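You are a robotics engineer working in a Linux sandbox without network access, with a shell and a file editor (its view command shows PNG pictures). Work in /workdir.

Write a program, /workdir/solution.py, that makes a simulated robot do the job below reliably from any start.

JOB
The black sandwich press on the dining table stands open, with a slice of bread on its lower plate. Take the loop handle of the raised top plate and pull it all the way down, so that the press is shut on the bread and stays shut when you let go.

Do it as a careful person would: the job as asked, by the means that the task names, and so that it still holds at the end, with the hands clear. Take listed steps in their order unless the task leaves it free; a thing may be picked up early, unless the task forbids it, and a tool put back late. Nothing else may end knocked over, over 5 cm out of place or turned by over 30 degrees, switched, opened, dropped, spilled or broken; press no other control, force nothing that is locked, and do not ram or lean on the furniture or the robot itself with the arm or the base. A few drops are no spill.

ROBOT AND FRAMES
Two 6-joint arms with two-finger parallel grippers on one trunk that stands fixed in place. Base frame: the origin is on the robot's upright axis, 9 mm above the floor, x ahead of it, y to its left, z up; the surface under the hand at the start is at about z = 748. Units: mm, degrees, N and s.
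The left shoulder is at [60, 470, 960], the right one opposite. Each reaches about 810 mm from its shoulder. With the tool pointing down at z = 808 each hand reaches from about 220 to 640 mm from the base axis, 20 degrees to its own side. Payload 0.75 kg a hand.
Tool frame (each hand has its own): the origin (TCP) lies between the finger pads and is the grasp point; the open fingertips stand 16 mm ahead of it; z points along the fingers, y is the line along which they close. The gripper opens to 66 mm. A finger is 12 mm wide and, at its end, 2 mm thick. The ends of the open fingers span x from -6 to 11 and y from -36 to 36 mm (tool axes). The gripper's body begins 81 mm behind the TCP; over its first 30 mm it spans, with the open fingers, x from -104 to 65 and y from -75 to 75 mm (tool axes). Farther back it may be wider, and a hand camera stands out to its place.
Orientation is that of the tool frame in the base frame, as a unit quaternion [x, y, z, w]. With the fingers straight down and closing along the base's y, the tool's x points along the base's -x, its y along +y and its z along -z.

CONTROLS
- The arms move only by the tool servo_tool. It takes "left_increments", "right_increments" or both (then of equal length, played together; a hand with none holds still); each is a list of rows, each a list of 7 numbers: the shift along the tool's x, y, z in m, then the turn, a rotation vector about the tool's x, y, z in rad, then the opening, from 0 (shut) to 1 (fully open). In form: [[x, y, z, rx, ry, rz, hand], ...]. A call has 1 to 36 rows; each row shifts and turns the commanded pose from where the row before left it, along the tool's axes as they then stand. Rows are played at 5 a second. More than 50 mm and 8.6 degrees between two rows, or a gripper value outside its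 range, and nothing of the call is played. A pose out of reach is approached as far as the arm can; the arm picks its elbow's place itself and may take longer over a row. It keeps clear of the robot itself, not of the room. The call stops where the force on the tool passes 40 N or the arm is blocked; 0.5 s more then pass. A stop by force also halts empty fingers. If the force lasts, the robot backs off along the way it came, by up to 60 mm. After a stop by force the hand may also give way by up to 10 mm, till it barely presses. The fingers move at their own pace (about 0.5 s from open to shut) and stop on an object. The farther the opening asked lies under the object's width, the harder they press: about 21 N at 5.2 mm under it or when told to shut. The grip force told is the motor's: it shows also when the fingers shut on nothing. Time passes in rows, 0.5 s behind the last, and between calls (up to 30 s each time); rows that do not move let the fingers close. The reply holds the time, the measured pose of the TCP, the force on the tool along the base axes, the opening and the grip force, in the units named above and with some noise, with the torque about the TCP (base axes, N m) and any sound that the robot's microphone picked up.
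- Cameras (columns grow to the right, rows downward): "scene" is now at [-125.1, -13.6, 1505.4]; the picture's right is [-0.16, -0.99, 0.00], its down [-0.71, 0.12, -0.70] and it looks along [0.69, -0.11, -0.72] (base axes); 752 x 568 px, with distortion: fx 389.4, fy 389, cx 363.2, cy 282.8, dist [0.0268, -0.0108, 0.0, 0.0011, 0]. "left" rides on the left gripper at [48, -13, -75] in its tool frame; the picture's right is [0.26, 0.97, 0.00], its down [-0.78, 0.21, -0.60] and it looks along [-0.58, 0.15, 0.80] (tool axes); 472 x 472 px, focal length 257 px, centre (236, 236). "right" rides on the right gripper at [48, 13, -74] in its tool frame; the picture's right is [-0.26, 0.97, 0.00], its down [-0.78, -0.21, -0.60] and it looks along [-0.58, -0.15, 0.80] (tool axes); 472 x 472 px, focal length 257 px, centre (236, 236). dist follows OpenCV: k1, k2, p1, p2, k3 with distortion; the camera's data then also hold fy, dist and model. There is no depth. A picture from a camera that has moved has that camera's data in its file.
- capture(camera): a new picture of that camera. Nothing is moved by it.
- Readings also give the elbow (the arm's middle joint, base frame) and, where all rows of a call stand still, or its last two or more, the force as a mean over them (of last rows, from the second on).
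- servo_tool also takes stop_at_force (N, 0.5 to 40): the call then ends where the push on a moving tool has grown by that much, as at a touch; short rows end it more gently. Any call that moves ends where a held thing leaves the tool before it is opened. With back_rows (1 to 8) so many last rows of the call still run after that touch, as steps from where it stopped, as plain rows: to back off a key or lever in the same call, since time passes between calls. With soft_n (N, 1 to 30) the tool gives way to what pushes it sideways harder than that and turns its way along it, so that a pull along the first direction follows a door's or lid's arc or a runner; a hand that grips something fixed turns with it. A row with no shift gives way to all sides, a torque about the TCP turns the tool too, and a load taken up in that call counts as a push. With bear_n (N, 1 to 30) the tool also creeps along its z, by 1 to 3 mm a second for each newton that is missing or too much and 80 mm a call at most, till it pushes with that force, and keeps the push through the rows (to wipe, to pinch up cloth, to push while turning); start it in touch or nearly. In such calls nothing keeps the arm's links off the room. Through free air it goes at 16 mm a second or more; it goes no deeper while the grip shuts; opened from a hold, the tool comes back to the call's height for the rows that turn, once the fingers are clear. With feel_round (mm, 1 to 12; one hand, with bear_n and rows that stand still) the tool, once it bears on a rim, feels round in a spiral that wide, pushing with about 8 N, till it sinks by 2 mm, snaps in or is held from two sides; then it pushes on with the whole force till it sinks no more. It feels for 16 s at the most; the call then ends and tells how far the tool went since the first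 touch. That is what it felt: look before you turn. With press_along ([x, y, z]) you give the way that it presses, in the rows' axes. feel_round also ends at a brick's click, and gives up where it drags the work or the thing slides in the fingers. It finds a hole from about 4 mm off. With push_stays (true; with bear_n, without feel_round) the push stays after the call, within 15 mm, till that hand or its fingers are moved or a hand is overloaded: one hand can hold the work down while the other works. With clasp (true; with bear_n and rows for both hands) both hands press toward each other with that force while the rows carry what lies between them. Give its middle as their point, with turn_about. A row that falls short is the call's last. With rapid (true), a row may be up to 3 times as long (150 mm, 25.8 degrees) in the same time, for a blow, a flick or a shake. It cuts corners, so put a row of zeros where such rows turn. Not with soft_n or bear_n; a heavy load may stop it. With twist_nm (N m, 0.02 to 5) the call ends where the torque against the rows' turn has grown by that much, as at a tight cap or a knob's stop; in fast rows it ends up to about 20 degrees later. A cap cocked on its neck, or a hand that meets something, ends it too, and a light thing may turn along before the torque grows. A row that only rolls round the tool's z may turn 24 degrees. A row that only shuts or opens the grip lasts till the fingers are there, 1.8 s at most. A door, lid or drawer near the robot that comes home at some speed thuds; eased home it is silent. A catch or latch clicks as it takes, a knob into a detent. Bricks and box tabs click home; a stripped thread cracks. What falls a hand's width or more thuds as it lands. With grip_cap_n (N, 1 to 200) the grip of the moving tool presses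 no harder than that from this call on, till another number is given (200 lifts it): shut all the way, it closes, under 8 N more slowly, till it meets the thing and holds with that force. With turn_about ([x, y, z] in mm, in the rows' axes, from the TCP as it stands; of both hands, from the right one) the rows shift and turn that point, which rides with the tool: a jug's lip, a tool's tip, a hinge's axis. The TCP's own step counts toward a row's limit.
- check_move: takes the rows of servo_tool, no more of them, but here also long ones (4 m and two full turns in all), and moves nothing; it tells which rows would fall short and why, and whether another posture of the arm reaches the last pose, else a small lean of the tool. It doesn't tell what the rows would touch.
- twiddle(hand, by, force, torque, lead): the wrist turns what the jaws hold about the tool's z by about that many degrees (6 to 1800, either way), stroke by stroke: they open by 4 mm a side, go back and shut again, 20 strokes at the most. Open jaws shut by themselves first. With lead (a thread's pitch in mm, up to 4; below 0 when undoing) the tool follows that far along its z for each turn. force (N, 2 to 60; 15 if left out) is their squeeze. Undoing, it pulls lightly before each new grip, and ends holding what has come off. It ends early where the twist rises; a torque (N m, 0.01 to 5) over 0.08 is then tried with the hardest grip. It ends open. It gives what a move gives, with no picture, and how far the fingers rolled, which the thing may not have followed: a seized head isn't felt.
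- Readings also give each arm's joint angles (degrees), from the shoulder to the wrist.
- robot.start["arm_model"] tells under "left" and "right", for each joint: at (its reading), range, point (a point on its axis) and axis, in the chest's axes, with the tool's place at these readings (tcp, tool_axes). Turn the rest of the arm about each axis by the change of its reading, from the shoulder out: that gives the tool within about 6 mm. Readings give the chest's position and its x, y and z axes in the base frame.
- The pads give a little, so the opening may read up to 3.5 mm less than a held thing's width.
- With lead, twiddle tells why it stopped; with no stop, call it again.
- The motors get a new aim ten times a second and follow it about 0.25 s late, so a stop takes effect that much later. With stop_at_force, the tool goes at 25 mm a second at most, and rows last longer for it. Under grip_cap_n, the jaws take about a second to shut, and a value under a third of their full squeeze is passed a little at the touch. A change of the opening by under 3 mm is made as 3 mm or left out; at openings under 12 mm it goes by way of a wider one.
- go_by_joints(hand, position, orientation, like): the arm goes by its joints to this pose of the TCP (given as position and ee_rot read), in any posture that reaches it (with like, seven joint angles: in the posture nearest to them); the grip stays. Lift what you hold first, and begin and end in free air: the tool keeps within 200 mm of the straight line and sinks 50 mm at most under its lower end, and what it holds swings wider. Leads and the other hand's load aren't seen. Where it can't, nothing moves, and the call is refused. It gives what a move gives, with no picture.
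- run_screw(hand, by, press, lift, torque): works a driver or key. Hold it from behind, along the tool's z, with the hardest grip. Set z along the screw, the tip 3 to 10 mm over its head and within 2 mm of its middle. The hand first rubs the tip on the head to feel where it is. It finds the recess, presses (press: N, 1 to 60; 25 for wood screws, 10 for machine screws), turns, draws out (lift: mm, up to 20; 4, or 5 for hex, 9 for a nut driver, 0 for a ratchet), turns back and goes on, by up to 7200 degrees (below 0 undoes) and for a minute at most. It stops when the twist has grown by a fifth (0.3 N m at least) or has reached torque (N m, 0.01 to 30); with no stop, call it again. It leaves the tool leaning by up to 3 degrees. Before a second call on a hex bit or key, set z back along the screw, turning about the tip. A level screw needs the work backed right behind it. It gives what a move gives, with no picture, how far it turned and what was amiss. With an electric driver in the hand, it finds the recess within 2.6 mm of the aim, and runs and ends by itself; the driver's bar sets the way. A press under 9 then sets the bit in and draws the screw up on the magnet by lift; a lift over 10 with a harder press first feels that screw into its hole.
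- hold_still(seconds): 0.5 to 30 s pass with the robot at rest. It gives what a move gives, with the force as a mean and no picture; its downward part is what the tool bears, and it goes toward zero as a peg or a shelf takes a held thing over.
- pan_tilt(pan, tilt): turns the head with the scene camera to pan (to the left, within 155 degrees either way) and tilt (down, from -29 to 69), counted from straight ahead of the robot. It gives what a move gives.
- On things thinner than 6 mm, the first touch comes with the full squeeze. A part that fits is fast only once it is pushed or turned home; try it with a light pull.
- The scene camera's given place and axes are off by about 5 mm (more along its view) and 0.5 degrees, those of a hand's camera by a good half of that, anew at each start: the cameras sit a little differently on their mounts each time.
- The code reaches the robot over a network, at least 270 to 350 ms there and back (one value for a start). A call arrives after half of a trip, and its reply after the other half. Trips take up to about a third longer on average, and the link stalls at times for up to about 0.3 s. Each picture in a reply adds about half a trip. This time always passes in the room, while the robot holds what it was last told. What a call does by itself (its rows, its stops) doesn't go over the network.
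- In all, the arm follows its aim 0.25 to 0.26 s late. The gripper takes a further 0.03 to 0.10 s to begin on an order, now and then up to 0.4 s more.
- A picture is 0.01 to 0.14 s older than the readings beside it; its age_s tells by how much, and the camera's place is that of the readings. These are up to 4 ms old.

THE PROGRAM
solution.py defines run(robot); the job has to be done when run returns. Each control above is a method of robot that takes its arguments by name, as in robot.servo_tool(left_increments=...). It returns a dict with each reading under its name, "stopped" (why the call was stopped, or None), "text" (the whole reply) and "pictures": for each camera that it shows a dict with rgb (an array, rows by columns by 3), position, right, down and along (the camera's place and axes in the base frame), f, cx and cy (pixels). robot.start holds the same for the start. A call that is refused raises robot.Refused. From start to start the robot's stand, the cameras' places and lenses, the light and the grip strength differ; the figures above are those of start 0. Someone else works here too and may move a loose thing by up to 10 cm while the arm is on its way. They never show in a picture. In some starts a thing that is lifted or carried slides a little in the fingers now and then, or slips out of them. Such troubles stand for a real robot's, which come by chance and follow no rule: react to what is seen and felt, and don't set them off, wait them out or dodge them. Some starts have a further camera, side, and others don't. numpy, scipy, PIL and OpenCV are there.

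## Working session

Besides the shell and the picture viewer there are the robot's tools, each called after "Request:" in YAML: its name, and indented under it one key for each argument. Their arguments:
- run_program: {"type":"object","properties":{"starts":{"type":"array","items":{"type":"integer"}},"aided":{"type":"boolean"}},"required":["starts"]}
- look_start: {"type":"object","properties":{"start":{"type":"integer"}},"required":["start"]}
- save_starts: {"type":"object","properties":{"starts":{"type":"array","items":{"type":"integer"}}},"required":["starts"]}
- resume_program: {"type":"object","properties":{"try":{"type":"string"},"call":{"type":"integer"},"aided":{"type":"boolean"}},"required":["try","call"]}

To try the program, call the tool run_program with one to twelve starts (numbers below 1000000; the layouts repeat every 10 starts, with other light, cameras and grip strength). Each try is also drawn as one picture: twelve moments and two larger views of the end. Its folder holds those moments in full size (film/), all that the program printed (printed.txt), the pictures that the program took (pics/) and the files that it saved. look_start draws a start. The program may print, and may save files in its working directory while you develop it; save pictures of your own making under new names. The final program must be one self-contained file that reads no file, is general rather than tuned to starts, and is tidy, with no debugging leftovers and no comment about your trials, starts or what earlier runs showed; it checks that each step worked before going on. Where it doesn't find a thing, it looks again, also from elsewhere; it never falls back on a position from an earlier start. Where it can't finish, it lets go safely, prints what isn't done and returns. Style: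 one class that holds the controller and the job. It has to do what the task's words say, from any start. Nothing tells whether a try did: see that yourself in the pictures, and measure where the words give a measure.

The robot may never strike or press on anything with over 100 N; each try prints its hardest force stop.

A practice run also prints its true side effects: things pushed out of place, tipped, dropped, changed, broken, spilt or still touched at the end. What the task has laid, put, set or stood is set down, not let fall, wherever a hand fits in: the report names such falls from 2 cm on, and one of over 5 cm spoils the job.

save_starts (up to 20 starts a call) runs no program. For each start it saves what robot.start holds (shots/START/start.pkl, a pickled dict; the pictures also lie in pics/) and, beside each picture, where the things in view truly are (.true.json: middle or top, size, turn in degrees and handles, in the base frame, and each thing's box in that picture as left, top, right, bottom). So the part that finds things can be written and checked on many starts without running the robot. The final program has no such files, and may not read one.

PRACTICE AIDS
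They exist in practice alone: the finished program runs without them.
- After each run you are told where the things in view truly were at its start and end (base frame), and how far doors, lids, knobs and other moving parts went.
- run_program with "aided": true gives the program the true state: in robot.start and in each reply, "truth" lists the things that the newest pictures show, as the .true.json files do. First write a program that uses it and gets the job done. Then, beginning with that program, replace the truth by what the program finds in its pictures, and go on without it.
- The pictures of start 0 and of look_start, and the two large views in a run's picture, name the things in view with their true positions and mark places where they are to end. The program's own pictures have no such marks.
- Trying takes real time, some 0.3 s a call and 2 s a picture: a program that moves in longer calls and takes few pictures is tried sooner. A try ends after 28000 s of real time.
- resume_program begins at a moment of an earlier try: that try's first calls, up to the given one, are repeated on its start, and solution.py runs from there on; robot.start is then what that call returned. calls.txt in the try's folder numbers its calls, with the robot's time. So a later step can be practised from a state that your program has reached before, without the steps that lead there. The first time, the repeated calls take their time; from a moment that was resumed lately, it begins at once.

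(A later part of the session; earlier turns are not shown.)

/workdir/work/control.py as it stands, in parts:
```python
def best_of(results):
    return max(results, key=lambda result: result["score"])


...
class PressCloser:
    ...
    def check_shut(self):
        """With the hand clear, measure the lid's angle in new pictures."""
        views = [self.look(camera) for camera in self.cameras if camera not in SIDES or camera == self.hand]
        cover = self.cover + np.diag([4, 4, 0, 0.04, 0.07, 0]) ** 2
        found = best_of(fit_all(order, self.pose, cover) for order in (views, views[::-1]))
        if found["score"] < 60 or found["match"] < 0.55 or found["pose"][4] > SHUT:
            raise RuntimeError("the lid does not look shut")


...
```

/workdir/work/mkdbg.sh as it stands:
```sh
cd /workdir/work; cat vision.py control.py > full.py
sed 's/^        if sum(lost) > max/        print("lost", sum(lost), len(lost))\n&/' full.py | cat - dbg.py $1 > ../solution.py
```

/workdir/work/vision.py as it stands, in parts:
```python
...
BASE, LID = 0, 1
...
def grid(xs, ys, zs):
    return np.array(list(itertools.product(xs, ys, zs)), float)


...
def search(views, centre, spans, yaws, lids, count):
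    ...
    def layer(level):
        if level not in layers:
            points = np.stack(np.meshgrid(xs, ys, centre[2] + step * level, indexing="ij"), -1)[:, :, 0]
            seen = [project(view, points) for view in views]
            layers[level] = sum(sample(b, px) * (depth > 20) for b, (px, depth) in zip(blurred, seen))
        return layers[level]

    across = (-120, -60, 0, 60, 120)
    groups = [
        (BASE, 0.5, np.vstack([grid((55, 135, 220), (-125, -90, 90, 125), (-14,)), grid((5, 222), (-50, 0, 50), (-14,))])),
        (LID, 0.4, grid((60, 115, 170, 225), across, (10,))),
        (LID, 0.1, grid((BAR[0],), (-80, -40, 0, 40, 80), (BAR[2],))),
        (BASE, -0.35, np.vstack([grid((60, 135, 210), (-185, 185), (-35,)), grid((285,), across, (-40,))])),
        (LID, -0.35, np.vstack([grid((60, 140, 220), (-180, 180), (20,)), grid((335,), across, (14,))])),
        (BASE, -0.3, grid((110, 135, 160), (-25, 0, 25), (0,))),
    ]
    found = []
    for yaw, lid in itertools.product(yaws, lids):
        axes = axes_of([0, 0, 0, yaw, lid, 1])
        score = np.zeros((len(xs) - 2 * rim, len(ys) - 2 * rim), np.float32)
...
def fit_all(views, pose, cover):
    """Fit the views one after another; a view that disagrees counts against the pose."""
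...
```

Request:
run_program:
  starts: [1044,3104,3214,3320,3431,3542,3653,3765,3876,3987,4098,4109]

```text
start 1044: the program ran to its end; ended at 52 s after 34 calls; force stops 0; side effects: none; picture: runs/016_start1044/film.png
truly, at the start (base frame, mm): sandwich press plate middle [696.0, 596.0, 968.0], turned to 100.0 degrees (shut 0.0, open 100.0); sandwich press switch middle [405.0, 463.0, 790.0], turned to -7.0 degrees (shut -7.0, open 7.0); slice of bread middle [516.0, 582.0, 827.0]; thick envelope middle [298.0, -810.0, 885.0], turned 85.0 degrees; thick envelope middle [300.0, -807.0, 877.0], turned 96.0 degrees; thick envelope middle [293.0, -797.0, 861.0], turned 99.0 degrees; sandwich press middle [534.0, 583.0, 795.0], turned -86.0 degrees; thick envelope middle [294.0, -807.0, 865.0], turned 105.0 degrees; thick envelope middle [300.0, -822.0, 881.0], turned 86.0 degrees; thick envelope middle [312.0, -812.0, 869.0], turned 84.0 degrees
truly, at the end (base frame, mm): sandwich press plate middle [511.0, 581.0, 857.0], turned to 0.9 degrees (shut 0.0, open 100.0); sandwich press switch middle [406.0, 462.0, 790.0], turned to -7.0 degrees (shut -7.0, open 7.0); sandwich press middle [534.0, 583.0, 795.0], turned -85.0 degrees; thick envelope middle [298.0, -810.0, 885.0], turned 85.0 degrees; thick envelope middle [300.0, -807.0, 877.0], turned 96.0 degrees; thick envelope middle [293.0, -797.0, 861.0], turned 99.0 degrees; thick envelope middle [294.0, -807.0, 865.0], turned 105.0 degrees; thick envelope middle [300.0, -822.0, 881.0], turned 86.0 degrees; thick envelope middle [312.0, -812.0, 869.0], turned 84.0 degrees
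truly, parts that move: sandwich press plate turns from 0 (shut) to 100 (open) degrees: 100 at the start, 0.4 to 100 on the way, 0.9 at the end; sandwich press switch turns from -7 (shut) to 7 (open) degrees: -7 at the start, -7 to -7 on the way, -7 at the end
maxF 23 | found [654.5 593.9 830.6   4.8 100.3  99.9] | hand left -1 0 20 | lost 2 159 | check [653.  583.7 828.2   4.9   3.1 100.7] sc 213 m0.89 ['78/92', '78/85', '77/84'] | check [664.4 584.6 826.3   4.6   6.9 100.6] sc 251 m0.85 ['128/153', '67/76', '91/106'] | Setback: the lid does not look shut. | found [653.2 582.9 826.4   5.    4.6 101.7] | Done: the press is shut and the hands are clear.

start 3104: the program ran to its end; ended at 51 s after 33 calls; force stops 0; side effects: none; picture: runs/016_start3104/film.png
truly, at the start (base frame, mm): sandwich press plate middle [696.0, 596.0, 968.0], turned to 100.0 degrees (shut 0.0, open 100.0); sandwich press switch middle [405.0, 463.0, 790.0], turned to -7.0 degrees (shut -7.0, open 7.0); slice of bread middle [516.0, 582.0, 827.0]; thick envelope middle [298.0, -810.0, 885.0], turned 85.0 degrees; thick envelope middle [300.0, -807.0, 877.0], turned 96.0 degrees; thick envelope middle [293.0, -797.0, 861.0], turned 99.0 degrees; sandwich press middle [534.0, 583.0, 795.0], turned -86.0 degrees; thick envelope middle [294.0, -807.0, 865.0], turned 105.0 degrees; thick envelope middle [300.0, -822.0, 881.0], turned 86.0 degrees; thick envelope middle [312.0, -812.0, 869.0], turned 84.0 degrees
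truly, at the end (base frame, mm): sandwich press plate middle [509.0, 581.0, 857.0], turned to 0.7 degrees (shut 0.0, open 100.0); sandwich press switch middle [405.0, 462.0, 790.0], turned to -7.0 degrees (shut -7.0, open 7.0); sandwich press middle [532.0, 583.0, 795.0], turned -85.0 degrees; thick envelope middle [298.0, -810.0, 885.0], turned 85.0 degrees; thick envelope middle [300.0, -807.0, 877.0], turned 96.0 degrees; thick envelope middle [293.0, -797.0, 861.0], turned 99.0 degrees; thick envelope middle [294.0, -807.0, 865.0], turned 105.0 degrees; thick envelope middle [300.0, -822.0, 881.0], turned 86.0 degrees; thick envelope middle [312.0, -812.0, 869.0], turned 84.0 degrees
truly, parts that move: sandwich press plate turns from 0 (shut) to 100 (open) degrees: 100 at the start, -0 to 100 on the way, 0.7 at the end; sandwich press switch turns from -7 (shut) to 7 (open) degrees: -7 at the start, -7 to -7 on the way, -7 at the end
maxF 22 | found [657.4 594.8 821.3   4.3 101.1 100.5] | hand left -1 -3 18 | lost 4 142 | check [657.8 591.9 822.7   4.6  -0.  101. ] sc 230 m0.83 ['83/99', '38/51', '148/174'] | check [658.  591.7 822.8   4.2  -0.1 101. ] sc 226 m0.82 ['150/174', '35/51', '82/100'] | Done: the press is shut and the hands are clear.

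start 3214: the program ran to its end; ended at 48 s after 32 calls; force stops 0; side effects: none; picture: runs/016_start3214/film.png
truly, at the start (base frame, mm): sandwich press plate middle [696.0, 596.0, 968.0], turned to 100.0 degrees (shut 0.0, open 100.0); sandwich press switch middle [405.0, 463.0, 790.0], turned to -7.0 degrees (shut -7.0, open 7.0); slice of bread middle [516.0, 582.0, 827.0]; thick envelope middle [298.0, -810.0, 885.0], turned 85.0 degrees; thick envelope middle [300.0, -807.0, 877.0], turned 96.0 degrees; thick envelope middle [293.0, -797.0, 861.0], turned 99.0 degrees; sandwich press middle [534.0, 583.0, 795.0], turned -86.0 degrees; thick envelope middle [294.0, -807.0, 865.0], turned 105.0 degrees; thick envelope middle [312.0, -812.0, 869.0], turned 84.0 degrees
truly, at the end (base frame, mm): sandwich press plate middle [510.0, 581.0, 857.0], turned to 0.7 degrees (shut 0.0, open 100.0); sandwich press switch middle [405.0, 463.0, 790.0], turned to -7.0 degrees (shut -7.0, open 7.0); sandwich press middle [533.0, 583.0, 795.0], turned -85.0 degrees; thick envelope middle [298.0, -810.0, 885.0], turned 85.0 degrees; thick envelope middle [300.0, -807.0, 877.0], turned 96.0 degrees; thick envelope middle [293.0, -797.0, 861.0], turned 99.0 degrees; thick envelope middle [294.0, -807.0, 865.0], turned 105.0 degrees; thick envelope middle [312.0, -812.0, 869.0], turned 84.0 degrees
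truly, parts that move: sandwich press plate turns from 0 (shut) to 100 (open) degrees: 100 at the start, -0 to 100 on the way, 0.7 at the end; sandwich press switch turns from -7 (shut) to 7 (open) degrees: -7 at the start, -7 to -7 on the way, -7 at the end
maxF 22 | found [663.7 596.  822.7   4.3  99.9 101.1] | hand left -1 -3 18 | lost 0 108 | check [664.4 590.8 821.2   3.3  -1.  102. ] sc 187 m0.72 ['57/94', '82/92', '121/177'] | check [663.5 591.6 820.9   3.4  -0.6 102. ] sc 198 m0.73 ['123/175', '87/97', '59/98'] | Done: the press is shut and the hands are clear.

start 3320: the program ran to its end; ended at 48 s after 29 calls; force stops 0; side effects: none; picture: runs/016_start3320/film.png
truly, at the start (base frame, mm): sandwich press plate middle [610.0, -83.0, 954.0], turned to 100.0 degrees (shut 0.0, open 100.0)
truly, at the end (base frame, mm): sandwich press plate middle [423.0, -64.0, 842.0], turned to 0.7 degrees (shut 0.0, open 100.0); sandwich press middle [446.0, -66.0, 781.0], turned -96.0 degrees
truly, parts that move: sandwich press plate turns from 0 (shut) to 100 (open) degrees: 100 at the start, 0 to 100 on the way, 0.7 at the end; sandwich press switch turns from -7 (shut) to 7 (open) degrees: -7 at the start, -7 to -7 on the way, -7 at the end
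maxF 21 | found [572.7 -74.3 819.2  -5.2  99.4 100.3] | hand right -1 -18 10 | lost 1 91 | check [569.6 -80.2 819.1  -6.4   1.1 100.5] sc 137 m0.84 ['65/70', '93/118'] | check [571.  -80.  819.3  -6.7   0.5 100.5] sc 133 m0.84 ['88/114', '66/70'] | Done: the press is shut and the hands are clear.

start 3431: the program ran to its end; ended at 47 s after 33 calls; force stops 0; side effects: none; picture: runs/016_start3431/film.png
truly, at the start (base frame, mm): sandwich press plate middle [633.0, -129.0, 954.0], turned to 100.0 degrees (shut 0.0, open 100.0)
truly, at the end (base frame, mm): sandwich press plate middle [443.0, -117.0, 843.0], turned to 0.8 degrees (shut 0.0, open 100.0); sandwich press switch middle [324.0, -222.0, 776.0], turned to -7.0 degrees (shut -7.0, open 7.0); sandwich press middle [466.0, -118.0, 782.0], turned -92.0 degrees
truly, parts that move: sandwich press plate turns from 0 (shut) to 100 (open) degrees: 100 at the start, 0.1 to 100 on the way, 0.8 at the end; sandwich press switch turns from -7 (shut) to 7 (open) degrees: -7 at the start, -7 to -7 on the way, -7 at the end
maxF 23 | found [ 591.8 -110.7  811.2   -4.   100.3   99.4] | hand right -1 -15 10 | lost 0 119 | check [ 589.8 -116.5  810.5   -2.9    1.1   99.3] sc 168 m0.78 ['62/90', '28/38', '119/139'] | check [ 596.1 -114.7  812.6   -3.4   -2.6   99.5] sc 134 m0.62 ['143/231', '31/50', '58/91'] | Done: the press is shut and the hands are clear.

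start 3542: the program ran to its end; ended at 48 s after 33 calls; force stops 0; side effects: none; picture: runs/016_start3542/film.png
truly, at the start (base frame, mm): sandwich press plate middle [658.0, -152.0, 955.0], turned to 100.0 degrees (shut 0.0, open 100.0)
truly, at the end (base frame, mm): sandwich press plate middle [470.0, -137.0, 844.0], turned to 0.7 degrees (shut 0.0, open 100.0); sandwich press switch middle [349.0, -239.0, 777.0], turned to -7.0 degrees (shut -7.0, open 7.0); sandwich press middle [492.0, -139.0, 783.0], turned -94.0 degrees
truly, parts that move: sandwich press plate turns from 0 (shut) to 100 (open) degrees: 100 at the start, -0 to 100 on the way, 0.7 at the end; sandwich press switch turns from -7 (shut) to 7 (open) degrees: -7 at the start, -7 to -7 on the way, -7 at the end
maxF 24 | found [ 631.3 -121.2  815.2   -4.7  100.9   99.8] | hand right -1 -15 10 | lost 0 93 | check [ 612.9 -134.4  828.    -3.4    2.9   98.5] sc 146 m0.78 ['70/71', '111/160'] | check [ 608.7 -133.3  827.2   -4.4   -0.6   98.9] sc 179 m0.96 ['118/122', '67/71'] | Done: the press is shut and the hands are clear.

start 3653: the program ran to its end; ended at 50 s after 34 calls; force stops 0; side effects: none; picture: runs/016_start3653/film.png
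truly, at the start (base frame, mm): sandwich press plate middle [613.0, -62.0, 963.0], turned to 100.0 degrees (shut 0.0, open 100.0); fruit bowl middle [540.0, 457.0, 941.0], turned -57.0 degrees
truly, at the end (base frame, mm): sandwich press plate middle [425.0, -55.0, 852.0], turned to 0.7 degrees (shut 0.0, open 100.0); sandwich press switch middle [308.0, -162.0, 785.0], turned to -7.0 degrees (shut -7.0, open 7.0); sandwich press middle [448.0, -56.0, 791.0], turned -91.0 degrees; fruit bowl middle [540.0, 457.0, 941.0], turned -57.0 degrees
truly, parts that move: sandwich press plate turns from 0 (shut) to 100 (open) degrees: 100 at the start, 0 to 100 on the way, 0.7 at the end; sandwich press switch turns from -7 (shut) to 7 (open) degrees: -7 at the start, -7 to -7 on the way, -7 at the end
maxF 26 | found [567.7 -53.4 824.6  -1.9 101.5  99.5] | hand right -1 -18 10 | lost 2 136 | check [561.  -55.8 837.2  -2.1   1.4  99.1] sc 142 m0.77 ['31/48', '45/65', '104/121'] | check [562.  -54.1 837.2  -1.5   0.9  99. ] sc 146 m0.78 ['102/123', '50/65', '31/47'] | Done: the press is shut and the hands are clear.

start 3765: the program ran to its end; ended at 53 s after 35 calls; force stops 0; side effects: none; picture: runs/016_start3765/film.png
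truly, at the start (base frame, mm): sandwich press plate middle [601.0, -549.0, 962.0], turned to 100.0 degrees (shut 0.0, open 100.0); sandwich press switch middle [319.0, -399.0, 784.0], turned to -7.0 degrees (shut -7.0, open 7.0); slice of bread middle [480.0, -414.0, 821.0]; sandwich press middle [492.0, -428.0, 790.0], turned -138.0 degrees
truly, at the end (base frame, mm): sandwich press plate middle [476.0, -403.0, 851.0], turned to 0.6 degrees (shut 0.0, open 100.0); sandwich press switch middle [318.0, -384.0, 784.0], turned to -7.0 degrees (shut -7.0, open 7.0); sandwich press middle [490.0, -420.0, 790.0], turned -141.0 degrees
truly, parts that move: sandwich press plate turns from 0 (shut) to 100 (open) degrees: 100 at the start, -0 to 100 on the way, 0.6 at the end; sandwich press switch turns from -7 (shut) to 7 (open) degrees: -7 at the start, -7 to -7 on the way, -7 at the end
maxF 22 | found [ 563.4 -523.4  829.9  -48.9  100.6   98.3] | hand right -1 -9 22 | lost 1 141 | check [ 567.9 -521.3  838.3  -50.7   -0.7   98.7] sc 281 m0.93 ['137/150', '58/59', '102/110'] | check [ 567.4 -521.6  838.   -51.    -0.4   98.7] sc 280 m0.93 ['104/110', '55/58', '137/150'] | Done: the press is shut and the hands are clear.

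start 3876: the program ran to its end; ended at 51 s after 34 calls; force stops 0; side effects: none; picture: runs/016_start3876/film.png
truly, at the start (base frame, mm): sandwich press plate middle [686.0, 195.0, 955.0], turned to 100.0 degrees (shut 0.0, open 100.0)
truly, at the end (base frame, mm): sandwich press plate middle [499.0, 189.0, 844.0], turned to 0.7 degrees (shut 0.0, open 100.0); sandwich press switch middle [387.0, 77.0, 777.0], turned to -7.0 degrees (shut -7.0, open 7.0); sandwich press middle [521.0, 190.0, 782.0], turned -89.0 degrees
truly, parts that move: sandwich press plate turns from 0 (shut) to 100 (open) degrees: 100 at the start, -0 to 100 on the way, 0.7 at the end; sandwich press switch turns from -7 (shut) to 7 (open) degrees: -7 at the start, -7 to -7 on the way, -7 at the end
maxF 23 | found [633.5 190.5 818.9   0.5  99.8  99.2] | hand left 1 9 10 | lost 1 134 | check [644.8 190.9 810.3   0.1   2.9 100.7] sc 251 m0.86 ['90/103', '81/102', '112/123'] | check [649.6 189.4 810.1   0.1   1.1 101.1] sc 241 m0.85 ['108/122', '81/102', '85/97'] | Done: the press is shut and the hands are clear.

start 3987: the program ran to its end; ended at 43 s after 31 calls; force stops 0; side effects: none; picture: runs/016_start3987/film.png
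truly, at the start (base frame, mm): sandwich press plate middle [608.0, -130.0, 966.0], turned to 81.7 degrees (shut 0.0, open 100.0); sandwich press switch middle [356.0, -247.0, 780.0], turned to -7.0 degrees (shut -7.0, open 7.0); fruit bowl middle [544.0, 383.0, 935.0], turned -53.0 degrees
truly, at the end (base frame, mm): sandwich press plate middle [463.0, -137.0, 847.0], turned to 0.8 degrees (shut 0.0, open 100.0); sandwich press switch middle [356.0, -254.0, 780.0], turned to -7.0 degrees (shut -7.0, open 7.0); sandwich press middle [486.0, -136.0, 786.0], turned -87.0 degrees; fruit bowl middle [544.0, 383.0, 935.0], turned -53.0 degrees
truly, parts that move: sandwich press plate turns from 0 (shut) to 100 (open) degrees: 81.7 at the start, 0.2 to 81.7 on the way, 0.8 at the end; sandwich press switch turns from -7 (shut) to 7 (open) degrees: -7 at the start, -7 to -7 on the way, -7 at the end
maxF 25 | found [ 600.4 -129.   810.9    2.4   83.6   99.7] | hand right -1 -6 22 | lost 0 137 | check [ 593.3 -134.8  817.2    3.5    2.8  100. ] sc 204 m0.81 ['85/116', '27/53', '133/134'] | check [ 597.8 -132.3  816.3    2.7    0.8  100.4] sc 197 m0.79 ['128/132', '29/54', '85/120'] | Done: the press is shut and the hands are clear.

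start 4098: the program ran to its end; ended at 46 s after 32 calls; force stops 0; side effects: none; picture: runs/016_start4098/film.png
truly, at the start (base frame, mm): sandwich press plate middle [623.0, -891.0, 971.0], turned to 100.0 degrees (shut 0.0, open 100.0); sandwich press switch middle [323.0, -781.0, 793.0], turned to -7.0 degrees (shut -7.0, open 7.0)
truly, at the end (base frame, mm): sandwich press plate middle [479.0, -767.0, 860.0], turned to 0.7 degrees (shut 0.0, open 100.0); sandwich press switch middle [321.0, -774.0, 793.0], turned to -7.0 degrees (shut -7.0, open 7.0); sandwich press middle [497.0, -782.0, 799.0], turned -131.0 degrees
truly, parts that move: sandwich press plate turns from 0 (shut) to 100 (open) degrees: 100 at the start, -0 to 100 on the way, 0.7 at the end; sandwich press switch turns from -7 (shut) to 7 (open) degrees: -7 at the start, -7 to -7 on the way, -7 at the end
maxF 33 | found [ 593.9 -865.   823.3  -40.4  100.2  100.6] | hand right -1 -3 10 | lost 2 147 | check [ 596.3 -858.7  830.3  -41.5    0.2  100.5] sc 266 m0.92 ['69/72', '94/114', '120/121'] | check [ 597.  -858.6  830.8  -41.    -0.2  100.4] sc 253 m0.90 ['121/121', '85/113', '69/72'] | Done: the press is shut and the hands are clear.

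start 4109: the program ran to its end; ended at 49 s after 33 calls; force stops 0; side effects: none; picture: runs/016_start4109/film.png
truly, at the start (base frame, mm): sandwich press plate middle [635.0, 182.0, 955.0], turned to 100.0 degrees (shut 0.0, open 100.0)
truly, at the end (base frame, mm): sandwich press plate middle [449.0, 163.0, 844.0], turned to 0.7 degrees (shut 0.0, open 100.0); sandwich press middle [472.0, 165.0, 783.0], turned -84.0 degrees
truly, parts that move: sandwich press plate turns from 0 (shut) to 100 (open) degrees: 100 at the start, -0 to 100 on the way, 0.7 at the end; sandwich press switch turns from -7 (shut) to 7 (open) degrees: -7 at the start, -7 to -7 on the way, -7 at the end
maxF 23 | found [581.6 190.8 824.4   6.3 100.2  99.5] | hand left 1 6 22 | lost 2 161 | check [582.8 190.6 820.2   8.    1.5  99.7] sc 181 m0.87 ['54/57', '25/30', '123/145'] | check [585.5 189.1 820.1   8.    0.6  99.5] sc 141 m0.81 ['120/153', '50/58'] | Done: the press is shut and the hands are clear.
```

```bash
cd /workdir/work; python3 - <<'E'
s=open('control.py').read()
s=s.replace('''        found = best_of(fit_all(order, self.pose, cover) for order in (views, views[::-1]))
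''','''        results = [fit_all(order, self.pose, cover) for order in (views, views[::-1])]
        found = max(results, key=lambda result: result["match"])
''')
open('control.py','w').write(s)
E
cat vision.py control.py > full.py; cp full.py ../solution.py; cd ..; python3 -m py_compile solution.py && echo ok; awk 'length>120{print FILENAME": "FNR": "length}' solution.py; grep -nE "open\(|pickle|truth|print\(" solution.py; sed -n 385,430p solution.py; sed -n 575,640p solution.py
```

```text
ok
solution.py: 131: 123
416:                print("Done: the press is shut and the hands are clear.")
419:                print(f"Setback: {trouble}.")
423:            print(f"The hand could not draw back: {trouble}.")
424:        print("Not done: the press was not seen to be shut.")

    A step that does not work raises RuntimeError; the hand then lets go and the job
    begins again from what the cameras show.
    """

    def __init__(self, robot):
        self.robot = robot
        self.readings = robot.start
        self.cameras = [name for name in ("scene", "side", "left", "right") if name in robot.start["pictures"]]
        self.aims = {hand: tool_of(robot.start, hand) for hand in SIDES}  # the commanded poses
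        self.pose = self.cover = None  # the press's pose and its covariance
        self.sightings = []  # the room cameras' views in which it was found, with their fits
        self.bias = np.zeros(3)  # the TCP as it is read, less where it truly is
        self.trail = np.zeros(3)  # the TCP as it is commanded, less as it is read
        self.hand = self.grasp = None
        self.at_handle = False
        self.pressed = False

    def run(self):
        for _ in range(ATTEMPTS):
            try:
                self.let_go()
                self.find_press()
                if not self.pressed or self.pose[4] > SHUT:
                    self.choose_hand()
                    self.take_handle()
                    self.pull_down()
                    self.press_home()
                    self.check_down()
                    self.let_go()
                    self.check_shut()
                print("Done: the press is shut and the hands are clear.")
                return
            except (RuntimeError, self.robot.Refused) as trouble:
                print(f"Setback: {trouble}.")
        try:
            self.let_go()
        except (RuntimeError, self.robot.Refused) as trouble:
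            print(f"The hand could not draw back: {trouble}.")
        print("Not done: the press was not seen to be shut.")

    # Moving and looking

    def move(self, hand, poses, opening, step=25.0):
        """Command a hand through these poses, in straight lines, step mm a row at most."""
        position, axes = self.aims[hand]
        self.swing(self.pose[4])
        raise RuntimeError("the lid does not go down")

    def press_home(self):
        """Lower the handle in short steps until the push rises or the hand stays behind."""
        pushes, trails = [], []
        for _ in range(18):
            position, axes = self.aims[self.hand]
            pushes.append(self.readings[self.hand + "_force"][2])
            trails.append(self.readings[self.hand + "_position"][2] - position[2])
            if pushes[-1] > min(pushes) + 10 or trails[-1] > min(trails) + 6:
                return
            self.move(self.hand, [(position - 4 * UP, axes)], 0)
            self.check_grip()
        raise RuntimeError("the lid's stop was not felt")

    def check_down(self):
        """The held handle must be as low as a shut lid's. It also tells how far the press has slid."""
        position, axes = tool_of(self.readings, self.hand)
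        bar = position - self.bias - (GRIP_DEPTH + CREEP * self.pose[4]) * axes[:, 2]
        base = axes_of(self.pose)[BASE]
        slid, _, lifted = np.linalg.solve(base, bar - self.pose[:3]) - BAR
        if lifted > SHUT * BAR[0]:
            raise RuntimeError(f"the handle stops {lifted:.0f} mm too high")
        self.pose = np.r_[self.pose[:3] + slid * base[:, 0], self.pose[3], 0.0, self.pose[5]]
        self.pressed = True

    def let_go(self):
        """Take the load off the handle, open the fingers and draw them straight back."""
        if not self.at_handle:
            return
        position, axes = tool_of(self.readings, self.hand)[0], self.aims[self.hand][1]
        if self.readings[self.hand + "_opening"] < 40:
            self.move(self.hand, [(position, axes)], 0)
            self.move(self.hand, [(position, axes)], 0.7)
        self.move(self.hand, [(position - 70 * axes[:, 2], axes)], 0.7, step=12)
        self.move(self.hand, [(position - 190 * axes[:, 2], axes)], 1)
        self.at_handle = False

    def check_shut(self):
        """With the hand clear, measure the lid's angle in new pictures."""
        views = [self.look(camera) for camera in self.cameras if camera not in SIDES or camera == self.hand]
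        cover = self.cover + np.diag([4, 4, 0, 0.04, 0.07, 0]) ** 2
        results = [fit_all(order, self.pose, cover) for order in (views, views[::-1])]
        found = max(results, key=lambda result: result["match"])
        if found["score"] < 60 or found["match"] < 0.55 or found["pose"][4] > SHUT:
            raise RuntimeError("the lid does not look shut")


def run(robot):
    PressCloser(robot).run()
```

```bash
cd /workdir/work; python3 - <<'E'
v=open('vision.py').read()
old='''        (BASE, 0.5, np.vstack([grid((55, 135, 220), (-125, -90, 90, 125), (-14,)), grid((5, 222), (-50, 0, 50), (-14,))])),
'''
new='''        (BASE, 0.5, np.vstack([grid((55, 135, 220), (-125, -90, 90, 125), (-14,)),
                               grid((5, 222), (-50, 0, 50), (-14,))])),
'''
assert old in v
v=v.replace(old,new).replace('''    groups = [
''','''    groups = [  # (axes, weight of darkness, points)
''')
open('vision.py','w').write(v)
E
cat vision.py control.py > full.py; cp full.py ../solution.py; cd ..; python3 -m py_compile solution.py && echo ok; awk 'length>120' solution.py; md5sum solution.py
```

```text
ok
985a1076acdd6a02a3d9a56e0885feca  solution.py
```

Request:
run_program:
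  starts: [50310,61421,72532,83643,94754,105865,216976,327087,438198,549209,650313,761428]

```text
start 50310: the program ran to its end; ended at 64 s after 35 calls; force stops 0; side effects: none; picture: runs/017_start50310/film.png
truly, at the start (base frame, mm): sandwich press plate middle [610.0, -83.0, 954.0], turned to 100.0 degrees (shut 0.0, open 100.0)
truly, at the end (base frame, mm): sandwich press plate middle [425.0, -61.0, 842.0], turned to 0.6 degrees (shut 0.0, open 100.0); sandwich press switch middle [298.0, -156.0, 775.0], turned to -7.0 degrees (shut -7.0, open 7.0); slice of bread middle [430.0, -62.0, 811.0]; sandwich press middle [448.0, -64.0, 781.0], turned -97.0 degrees
truly, parts that move: sandwich press plate turns from 0 (shut) to 100 (open) degrees: 100 at the start, 0 to 100 on the way, 0.6 at the end; sandwich press switch turns from -7 (shut) to 7 (open) degrees: -7 at the start, -7 to -7 on the way, -7 at the end
Done: the press is shut and the hands are clear.

start 61421: the program ran to its end; ended at 47 s after 31 calls; force stops 0; side effects: none; picture: runs/017_start61421/film.png
truly, at the start (base frame, mm): sandwich press plate middle [633.0, -129.0, 954.0], turned to 100.0 degrees (shut 0.0, open 100.0)
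truly, at the end (base frame, mm): sandwich press plate middle [443.0, -116.0, 843.0], turned to 0.7 degrees (shut 0.0, open 100.0); sandwich press switch middle [324.0, -220.0, 776.0], turned to -7.0 degrees (shut -7.0, open 7.0); sandwich press middle [466.0, -117.0, 782.0], turned -93.0 degrees
truly, parts that move: sandwich press plate turns from 0 (shut) to 100 (open) degrees: 100 at the start, 0.2 to 100 on the way, 0.7 at the end; sandwich press switch turns from -7 (shut) to 7 (open) degrees: -7 at the start, -7 to -7 on the way, -7 at the end
Done: the press is shut and the hands are clear.

start 72532: the program ran to its end; ended at 49 s after 33 calls; force stops 0; side effects: none; picture: runs/017_start72532/film.png
truly, at the start (base frame, mm): sandwich press plate middle [658.0, -152.0, 955.0], turned to 100.0 degrees (shut 0.0, open 100.0)
truly, at the end (base frame, mm): sandwich press plate middle [470.0, -136.0, 844.0], turned to 0.7 degrees (shut 0.0, open 100.0); sandwich press switch middle [348.0, -237.0, 777.0], turned to -7.0 degrees (shut -7.0, open 7.0); sandwich press middle [493.0, -138.0, 783.0], turned -94.0 degrees
truly, parts that move: sandwich press plate turns from 0 (shut) to 100 (open) degrees: 100 at the start, -0 to 100 on the way, 0.7 at the end; sandwich press switch turns from -7 (shut) to 7 (open) degrees: -7 at the start, -7 to -7 on the way, -7 at the end
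Done: the press is shut and the hands are clear.

start 83643: the program ran to its end; ended at 51 s after 35 calls; force stops 0; side effects: none; picture: runs/017_start83643/film.png
truly, at the start (base frame, mm): sandwich press plate middle [613.0, -62.0, 963.0], turned to 100.0 degrees (shut 0.0, open 100.0); fruit bowl middle [540.0, 457.0, 941.0], turned -57.0 degrees
truly, at the end (base frame, mm): sandwich press plate middle [423.0, -56.0, 852.0], turned to 0.6 degrees (shut 0.0, open 100.0); sandwich press middle [446.0, -56.0, 791.0], turned -91.0 degrees; fruit bowl middle [540.0, 457.0, 941.0], turned -57.0 degrees
truly, parts that move: sandwich press plate turns from 0 (shut) to 100 (open) degrees: 100 at the start, -0 to 100 on the way, 0.6 at the end; sandwich press switch turns from -7 (shut) to 7 (open) degrees: -7 at the start, -7 to -7 on the way, -7 at the end
Done: the press is shut and the hands are clear.

start 94754: the program ran to its end; ended at 48 s after 32 calls; force stops 0; side effects: none; picture: runs/017_start94754/film.png
truly, at the start (base frame, mm): sandwich press plate middle [696.0, 596.0, 968.0], turned to 100.0 degrees (shut 0.0, open 100.0); sandwich press switch middle [405.0, 463.0, 790.0], turned to -7.0 degrees (shut -7.0, open 7.0); slice of bread middle [516.0, 582.0, 827.0]; thick envelope middle [298.0, -810.0, 885.0], turned 85.0 degrees; thick envelope middle [300.0, -807.0, 877.0], turned 96.0 degrees; thick envelope middle [293.0, -797.0, 861.0], turned 99.0 degrees; sandwich press middle [534.0, 583.0, 795.0], turned -86.0 degrees; thick envelope middle [294.0, -807.0, 865.0], turned 105.0 degrees; thick envelope middle [312.0, -812.0, 869.0], turned 84.0 degrees
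truly, at the end (base frame, mm): sandwich press plate middle [509.0, 581.0, 857.0], turned to 0.8 degrees (shut 0.0, open 100.0); sandwich press middle [532.0, 583.0, 795.0], turned -85.0 degrees; thick envelope middle [298.0, -810.0, 885.0], turned 85.0 degrees; thick envelope middle [300.0, -807.0, 877.0], turned 96.0 degrees; thick envelope middle [293.0, -797.0, 861.0], turned 99.0 degrees; thick envelope middle [294.0, -807.0, 865.0], turned 105.0 degrees; thick envelope middle [312.0, -812.0, 869.0], turned 84.0 degrees
truly, parts that move: sandwich press plate turns from 0 (shut) to 100 (open) degrees: 100 at the start, -0 to 100 on the way, 0.8 at the end; sandwich press switch turns from -7 (shut) to 7 (open) degrees: -7 at the start, -7 to -7 on the way, -7 at the end
Done: the press is shut and the hands are clear.

start 105865: the program ran to its end; ended at 50 s after 33 calls; force stops 0; side effects: none; picture: runs/017_start105865/film.png
truly, at the start (base frame, mm): sandwich press plate middle [601.0, -549.0, 962.0], turned to 100.0 degrees (shut 0.0, open 100.0); sandwich press switch middle [319.0, -399.0, 784.0], turned to -7.0 degrees (shut -7.0, open 7.0); slice of bread middle [480.0, -414.0, 821.0]; sandwich press middle [492.0, -428.0, 790.0], turned -138.0 degrees
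truly, at the end (base frame, mm): sandwich press plate middle [476.0, -407.0, 851.0], turned to 0.7 degrees (shut 0.0, open 100.0); sandwich press switch middle [318.0, -393.0, 784.0], turned to -7.0 degrees (shut -7.0, open 7.0); sandwich press middle [491.0, -424.0, 790.0], turned -139.0 degrees
truly, parts that move: sandwich press plate turns from 0 (shut) to 100 (open) degrees: 100 at the start, -0 to 100 on the way, 0.7 at the end; sandwich press switch turns from -7 (shut) to 7 (open) degrees: -7 at the start, -7 to -7 on the way, -7 at the end
Done: the press is shut and the hands are clear.

start 216976: the program ran to its end; ended at 47 s after 30 calls; force stops 0; side effects: none; picture: runs/017_start216976/film.png
truly, at the start (base frame, mm): sandwich press plate middle [686.0, 195.0, 955.0], turned to 100.0 degrees (shut 0.0, open 100.0)
truly, at the end (base frame, mm): sandwich press plate middle [500.0, 189.0, 844.0], turned to 0.7 degrees (shut 0.0, open 100.0); sandwich press middle [522.0, 190.0, 782.0], turned -88.0 degrees
truly, parts that move: sandwich press plate turns from 0 (shut) to 100 (open) degrees: 100 at the start, -0 to 100 on the way, 0.7 at the end; sandwich press switch turns from -7 (shut) to 7 (open) degrees: -7 at the start, -7 to -7 on the way, -7 at the end
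Done: the press is shut and the hands are clear.

start 327087: the program ran to its end; ended at 43 s after 29 calls; force stops 0; side effects: none; picture: runs/017_start327087/film.png
truly, at the start (base frame, mm): sandwich press plate middle [608.0, -130.0, 966.0], turned to 81.7 degrees (shut 0.0, open 100.0); sandwich press switch middle [356.0, -247.0, 780.0], turned to -7.0 degrees (shut -7.0, open 7.0); fruit bowl middle [544.0, 383.0, 935.0], turned -53.0 degrees
truly, at the end (base frame, mm): sandwich press plate middle [465.0, -135.0, 847.0], turned to 0.7 degrees (shut 0.0, open 100.0); sandwich press middle [488.0, -134.0, 786.0], turned -88.0 degrees; fruit bowl middle [544.0, 383.0, 935.0], turned -53.0 degrees
truly, parts that move: sandwich press plate turns from 0 (shut) to 100 (open) degrees: 81.7 at the start, -0 to 81.7 on the way, 0.7 at the end; sandwich press switch turns from -7 (shut) to 7 (open) degrees: -7 at the start, -7 to -7 on the way, -7 at the end
Done: the press is shut and the hands are clear.

start 438198: the program ran to its end; ended at 48 s after 32 calls; force stops 0; side effects: none; picture: runs/017_start438198/film.png
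truly, at the start (base frame, mm): sandwich press plate middle [623.0, -891.0, 971.0], turned to 100.0 degrees (shut 0.0, open 100.0); sandwich press switch middle [323.0, -781.0, 793.0], turned to -7.0 degrees (shut -7.0, open 7.0)
truly, at the end (base frame, mm): sandwich press plate middle [479.0, -768.0, 860.0], turned to 0.7 degrees (shut 0.0, open 100.0); sandwich press switch middle [321.0, -777.0, 793.0], turned to -7.0 degrees (shut -7.0, open 7.0); sandwich press middle [496.0, -783.0, 799.0], turned -131.0 degrees
truly, parts that move: sandwich press plate turns from 0 (shut) to 100 (open) degrees: 100 at the start, -0 to 100 on the way, 0.7 at the end; sandwich press switch turns from -7 (shut) to 7 (open) degrees: -7 at the start, -7 to -7 on the way, -7 at the end
Done: the press is shut and the hands are clear.

start 549209: the program ran to its end; ended at 47 s after 30 calls; force stops 0; side effects: none; picture: runs/017_start549209/film.png
truly, at the start (base frame, mm): sandwich press plate middle [635.0, 182.0, 955.0], turned to 100.0 degrees (shut 0.0, open 100.0)
truly, at the end (base frame, mm): sandwich press plate middle [448.0, 164.0, 844.0], turned to 0.7 degrees (shut 0.0, open 100.0); sandwich press switch middle [344.0, 44.0, 777.0], turned to -7.0 degrees (shut -7.0, open 7.0); sandwich press middle [471.0, 166.0, 783.0], turned -85.0 degrees
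truly, parts that move: sandwich press plate turns from 0 (shut) to 100 (open) degrees: 100 at the start, -0 to 100 on the way, 0.7 at the end; sandwich press switch turns from -7 (shut) to 7 (open) degrees: -7 at the start, -7 to -7 on the way, -7 at the end
Done: the press is shut and the hands are clear.

start 650313: the program ran to its end; ended at 50 s after 35 calls; force stops 0; side effects: none; picture: runs/017_start650313/film.png
truly, at the start (base frame, mm): sandwich press plate middle [613.0, -62.0, 963.0], turned to 100.0 degrees (shut 0.0, open 100.0); fruit bowl middle [540.0, 457.0, 941.0], turned -57.0 degrees
truly, at the end (base frame, mm): sandwich press plate middle [427.0, -54.0, 853.0], turned to 1.0 degrees (shut 0.0, open 100.0); sandwich press switch middle [308.0, -159.0, 785.0], turned to -7.0 degrees (shut -7.0, open 7.0); sandwich press middle [450.0, -55.0, 791.0], turned -92.0 degrees; fruit bowl middle [540.0, 457.0, 941.0], turned -57.0 degrees
truly, parts that move: sandwich press plate turns from 0 (shut) to 100 (open) degrees: 100 at the start, 0.8 to 100 on the way, 1 at the end; sandwich press switch turns from -7 (shut) to 7 (open) degrees: -7 at the start, -7 to -7 on the way, -7 at the end
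Done: the press is shut and the hands are clear.

start 761428: the program ran to its end; ended at 47 s after 31 calls; force stops 0; side effects: none; picture: runs/017_start761428/film.png
truly, at the start (base frame, mm): sandwich press plate middle [623.0, -891.0, 971.0], turned to 100.0 degrees (shut 0.0, open 100.0); sandwich press switch middle [323.0, -781.0, 793.0], turned to -7.0 degrees (shut -7.0, open 7.0)
truly, at the end (base frame, mm): sandwich press plate middle [479.0, -766.0, 860.0], turned to 0.8 degrees (shut 0.0, open 100.0); sandwich press switch middle [321.0, -772.0, 793.0], turned to -7.0 degrees (shut -7.0, open 7.0); sandwich press middle [496.0, -781.0, 799.0], turned -132.0 degrees
truly, parts that move: sandwich press plate turns from 0 (shut) to 100 (open) degrees: 100 at the start, 0.3 to 100 on the way, 0.8 at the end; sandwich press switch turns from -7 (shut) to 7 (open) degrees: -7 at the start, -7 to -7 on the way, -7 at the end
Done: the press is shut and the hands are clear.
```

View /workdir/runs/017_start50310/film.png

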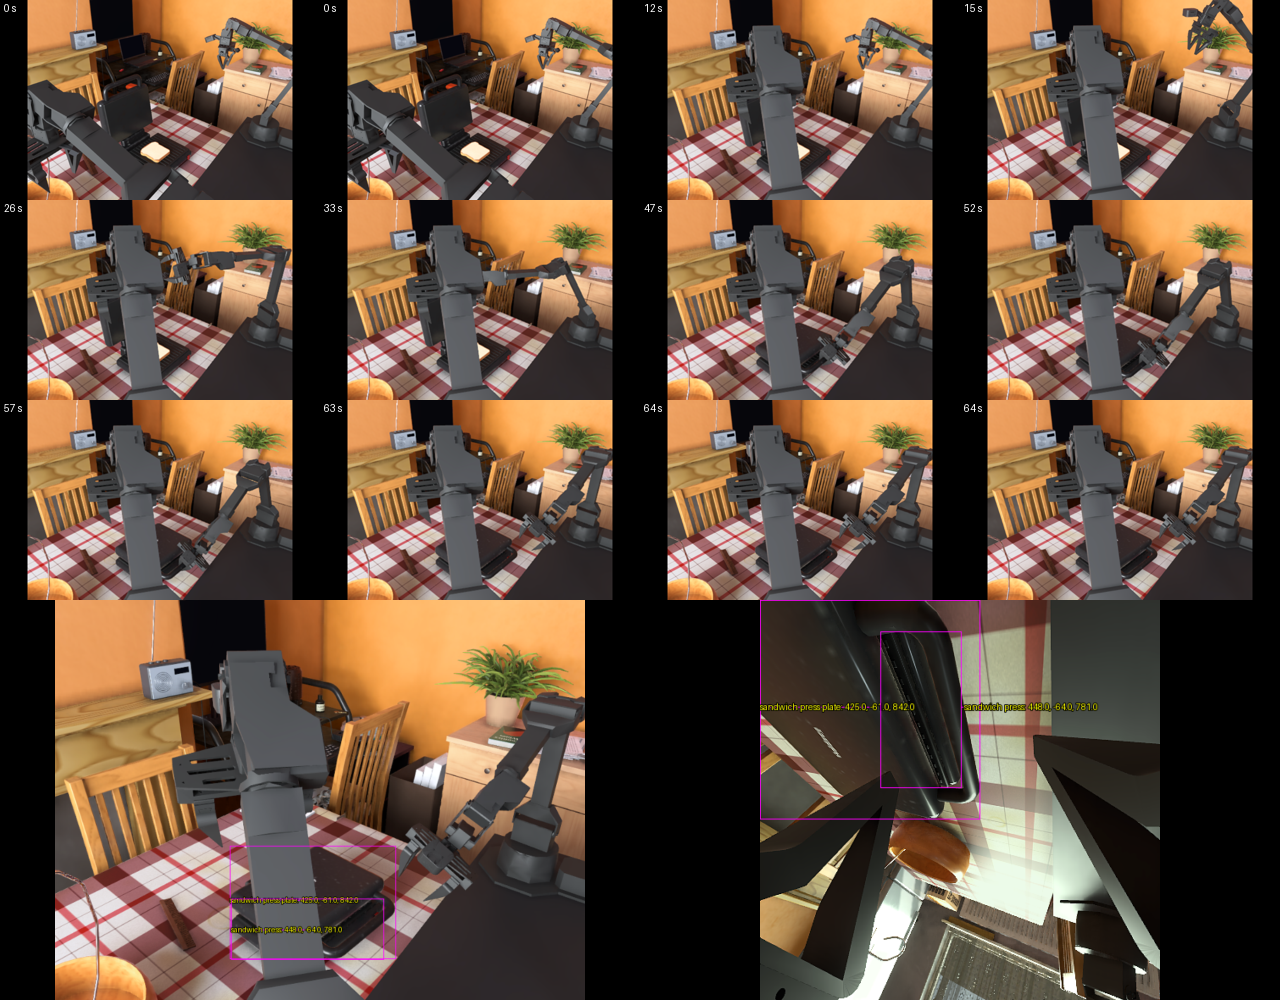

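View /workdir/runs/017_start650313/film.png

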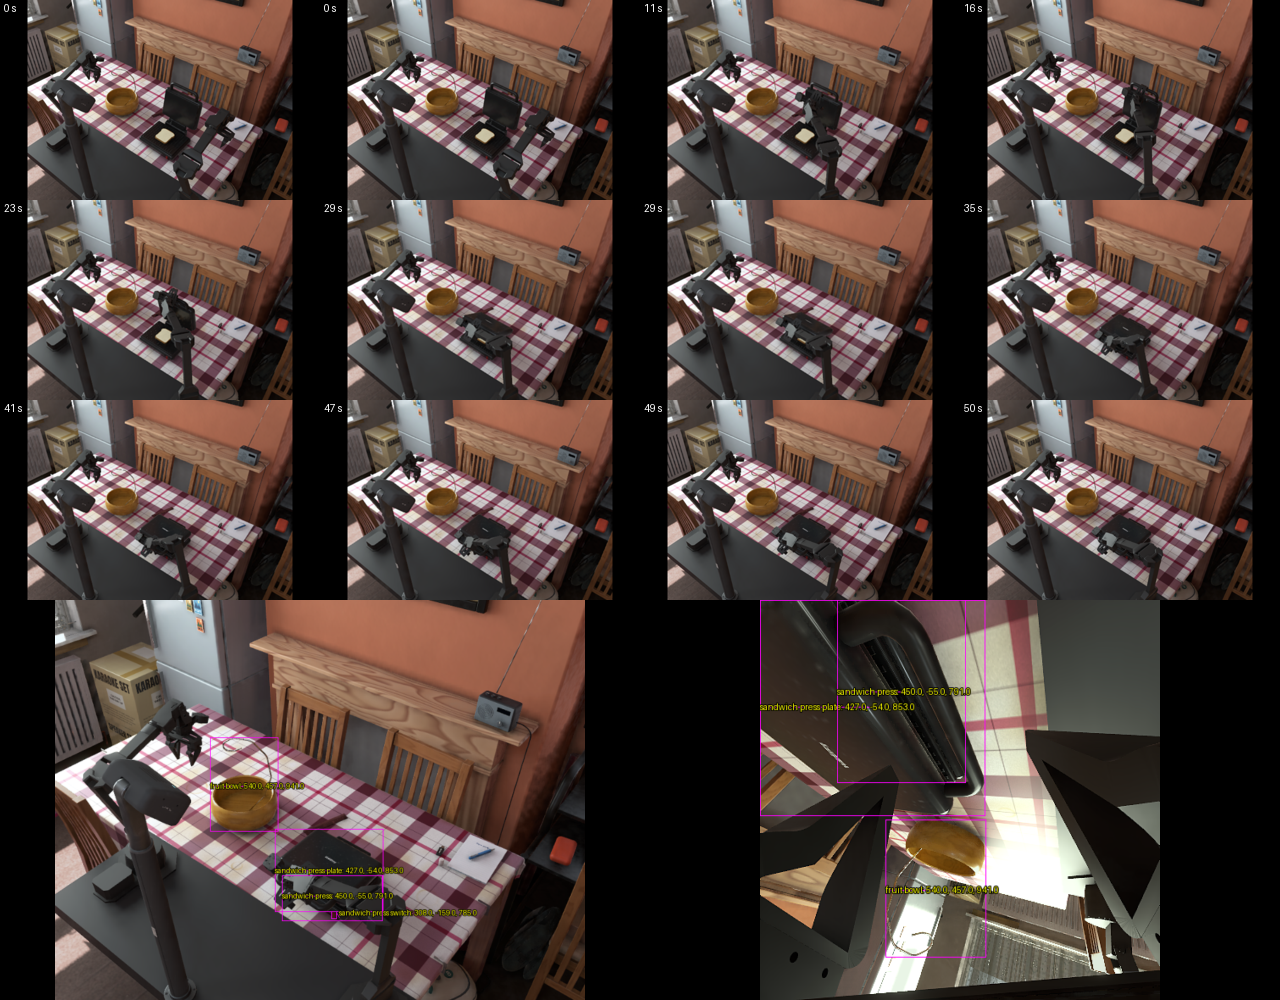

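```bash
cd /workdir/runs; cut -c1-200 017_start650313/calls.txt | tail -22; echo; cut -c1-120 017_start50310/calls.txt | head -14; ls 017_start650313 017_start650313/pics
```

```text
14 19.8 s servo_tool
15 23.0 s servo_tool
16 26.2 s servo_tool
17 29.4 s servo_tool
18 32.2 s servo_tool
19 33.3 s servo_tool
20 34.3 s servo_tool
21 35.3 s servo_tool
22 36.4 s servo_tool
23 37.5 s servo_tool
24 38.5 s servo_tool
25 39.5 s servo_tool
26 40.5 s servo_tool
27 41.5 s servo_tool
28 42.6 s servo_tool
29 43.6 s servo_tool
30 44.8 s servo_tool
31 46.8 s servo_tool
32 48.7 s servo_tool
33 49.0 s capture
34 49.5 s capture
35 50.0 s capture

1 0.2 s capture
2 0.7 s capture
3 1.1 s capture
4 12.2 s servo_tool
5 14.8 s servo_tool
6 15.1 s capture
7 15.6 s capture
8 16.1 s capture
9 26.2 s servo_tool
10 26.6 s capture
11 28.5 s servo_tool
12 28.8 s capture
13 30.5 s servo_tool
14 30.8 s capture
017_start650313:
calls.txt
film
film.png
pics
printed.txt
solution.py

017_start650313/pics:
000_left.json
000_left.png
000_right.json
000_right.png
000_scene.json
000_scene.png
000_side.json
000_side.png
001_scene.json
001_scene.png
002_side.json
002_side.png
003_left.json
003_left.png
004_right.json
004_right.png
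007_right.json
007_right.png
009_right.json
009_right.png
011_right.json
011_right.png
012_scene.json
012_scene.png
013_side.json
013_side.png
039_scene.json
039_scene.png
040_side.json
040_side.png
041_right.json
041_right.png
```

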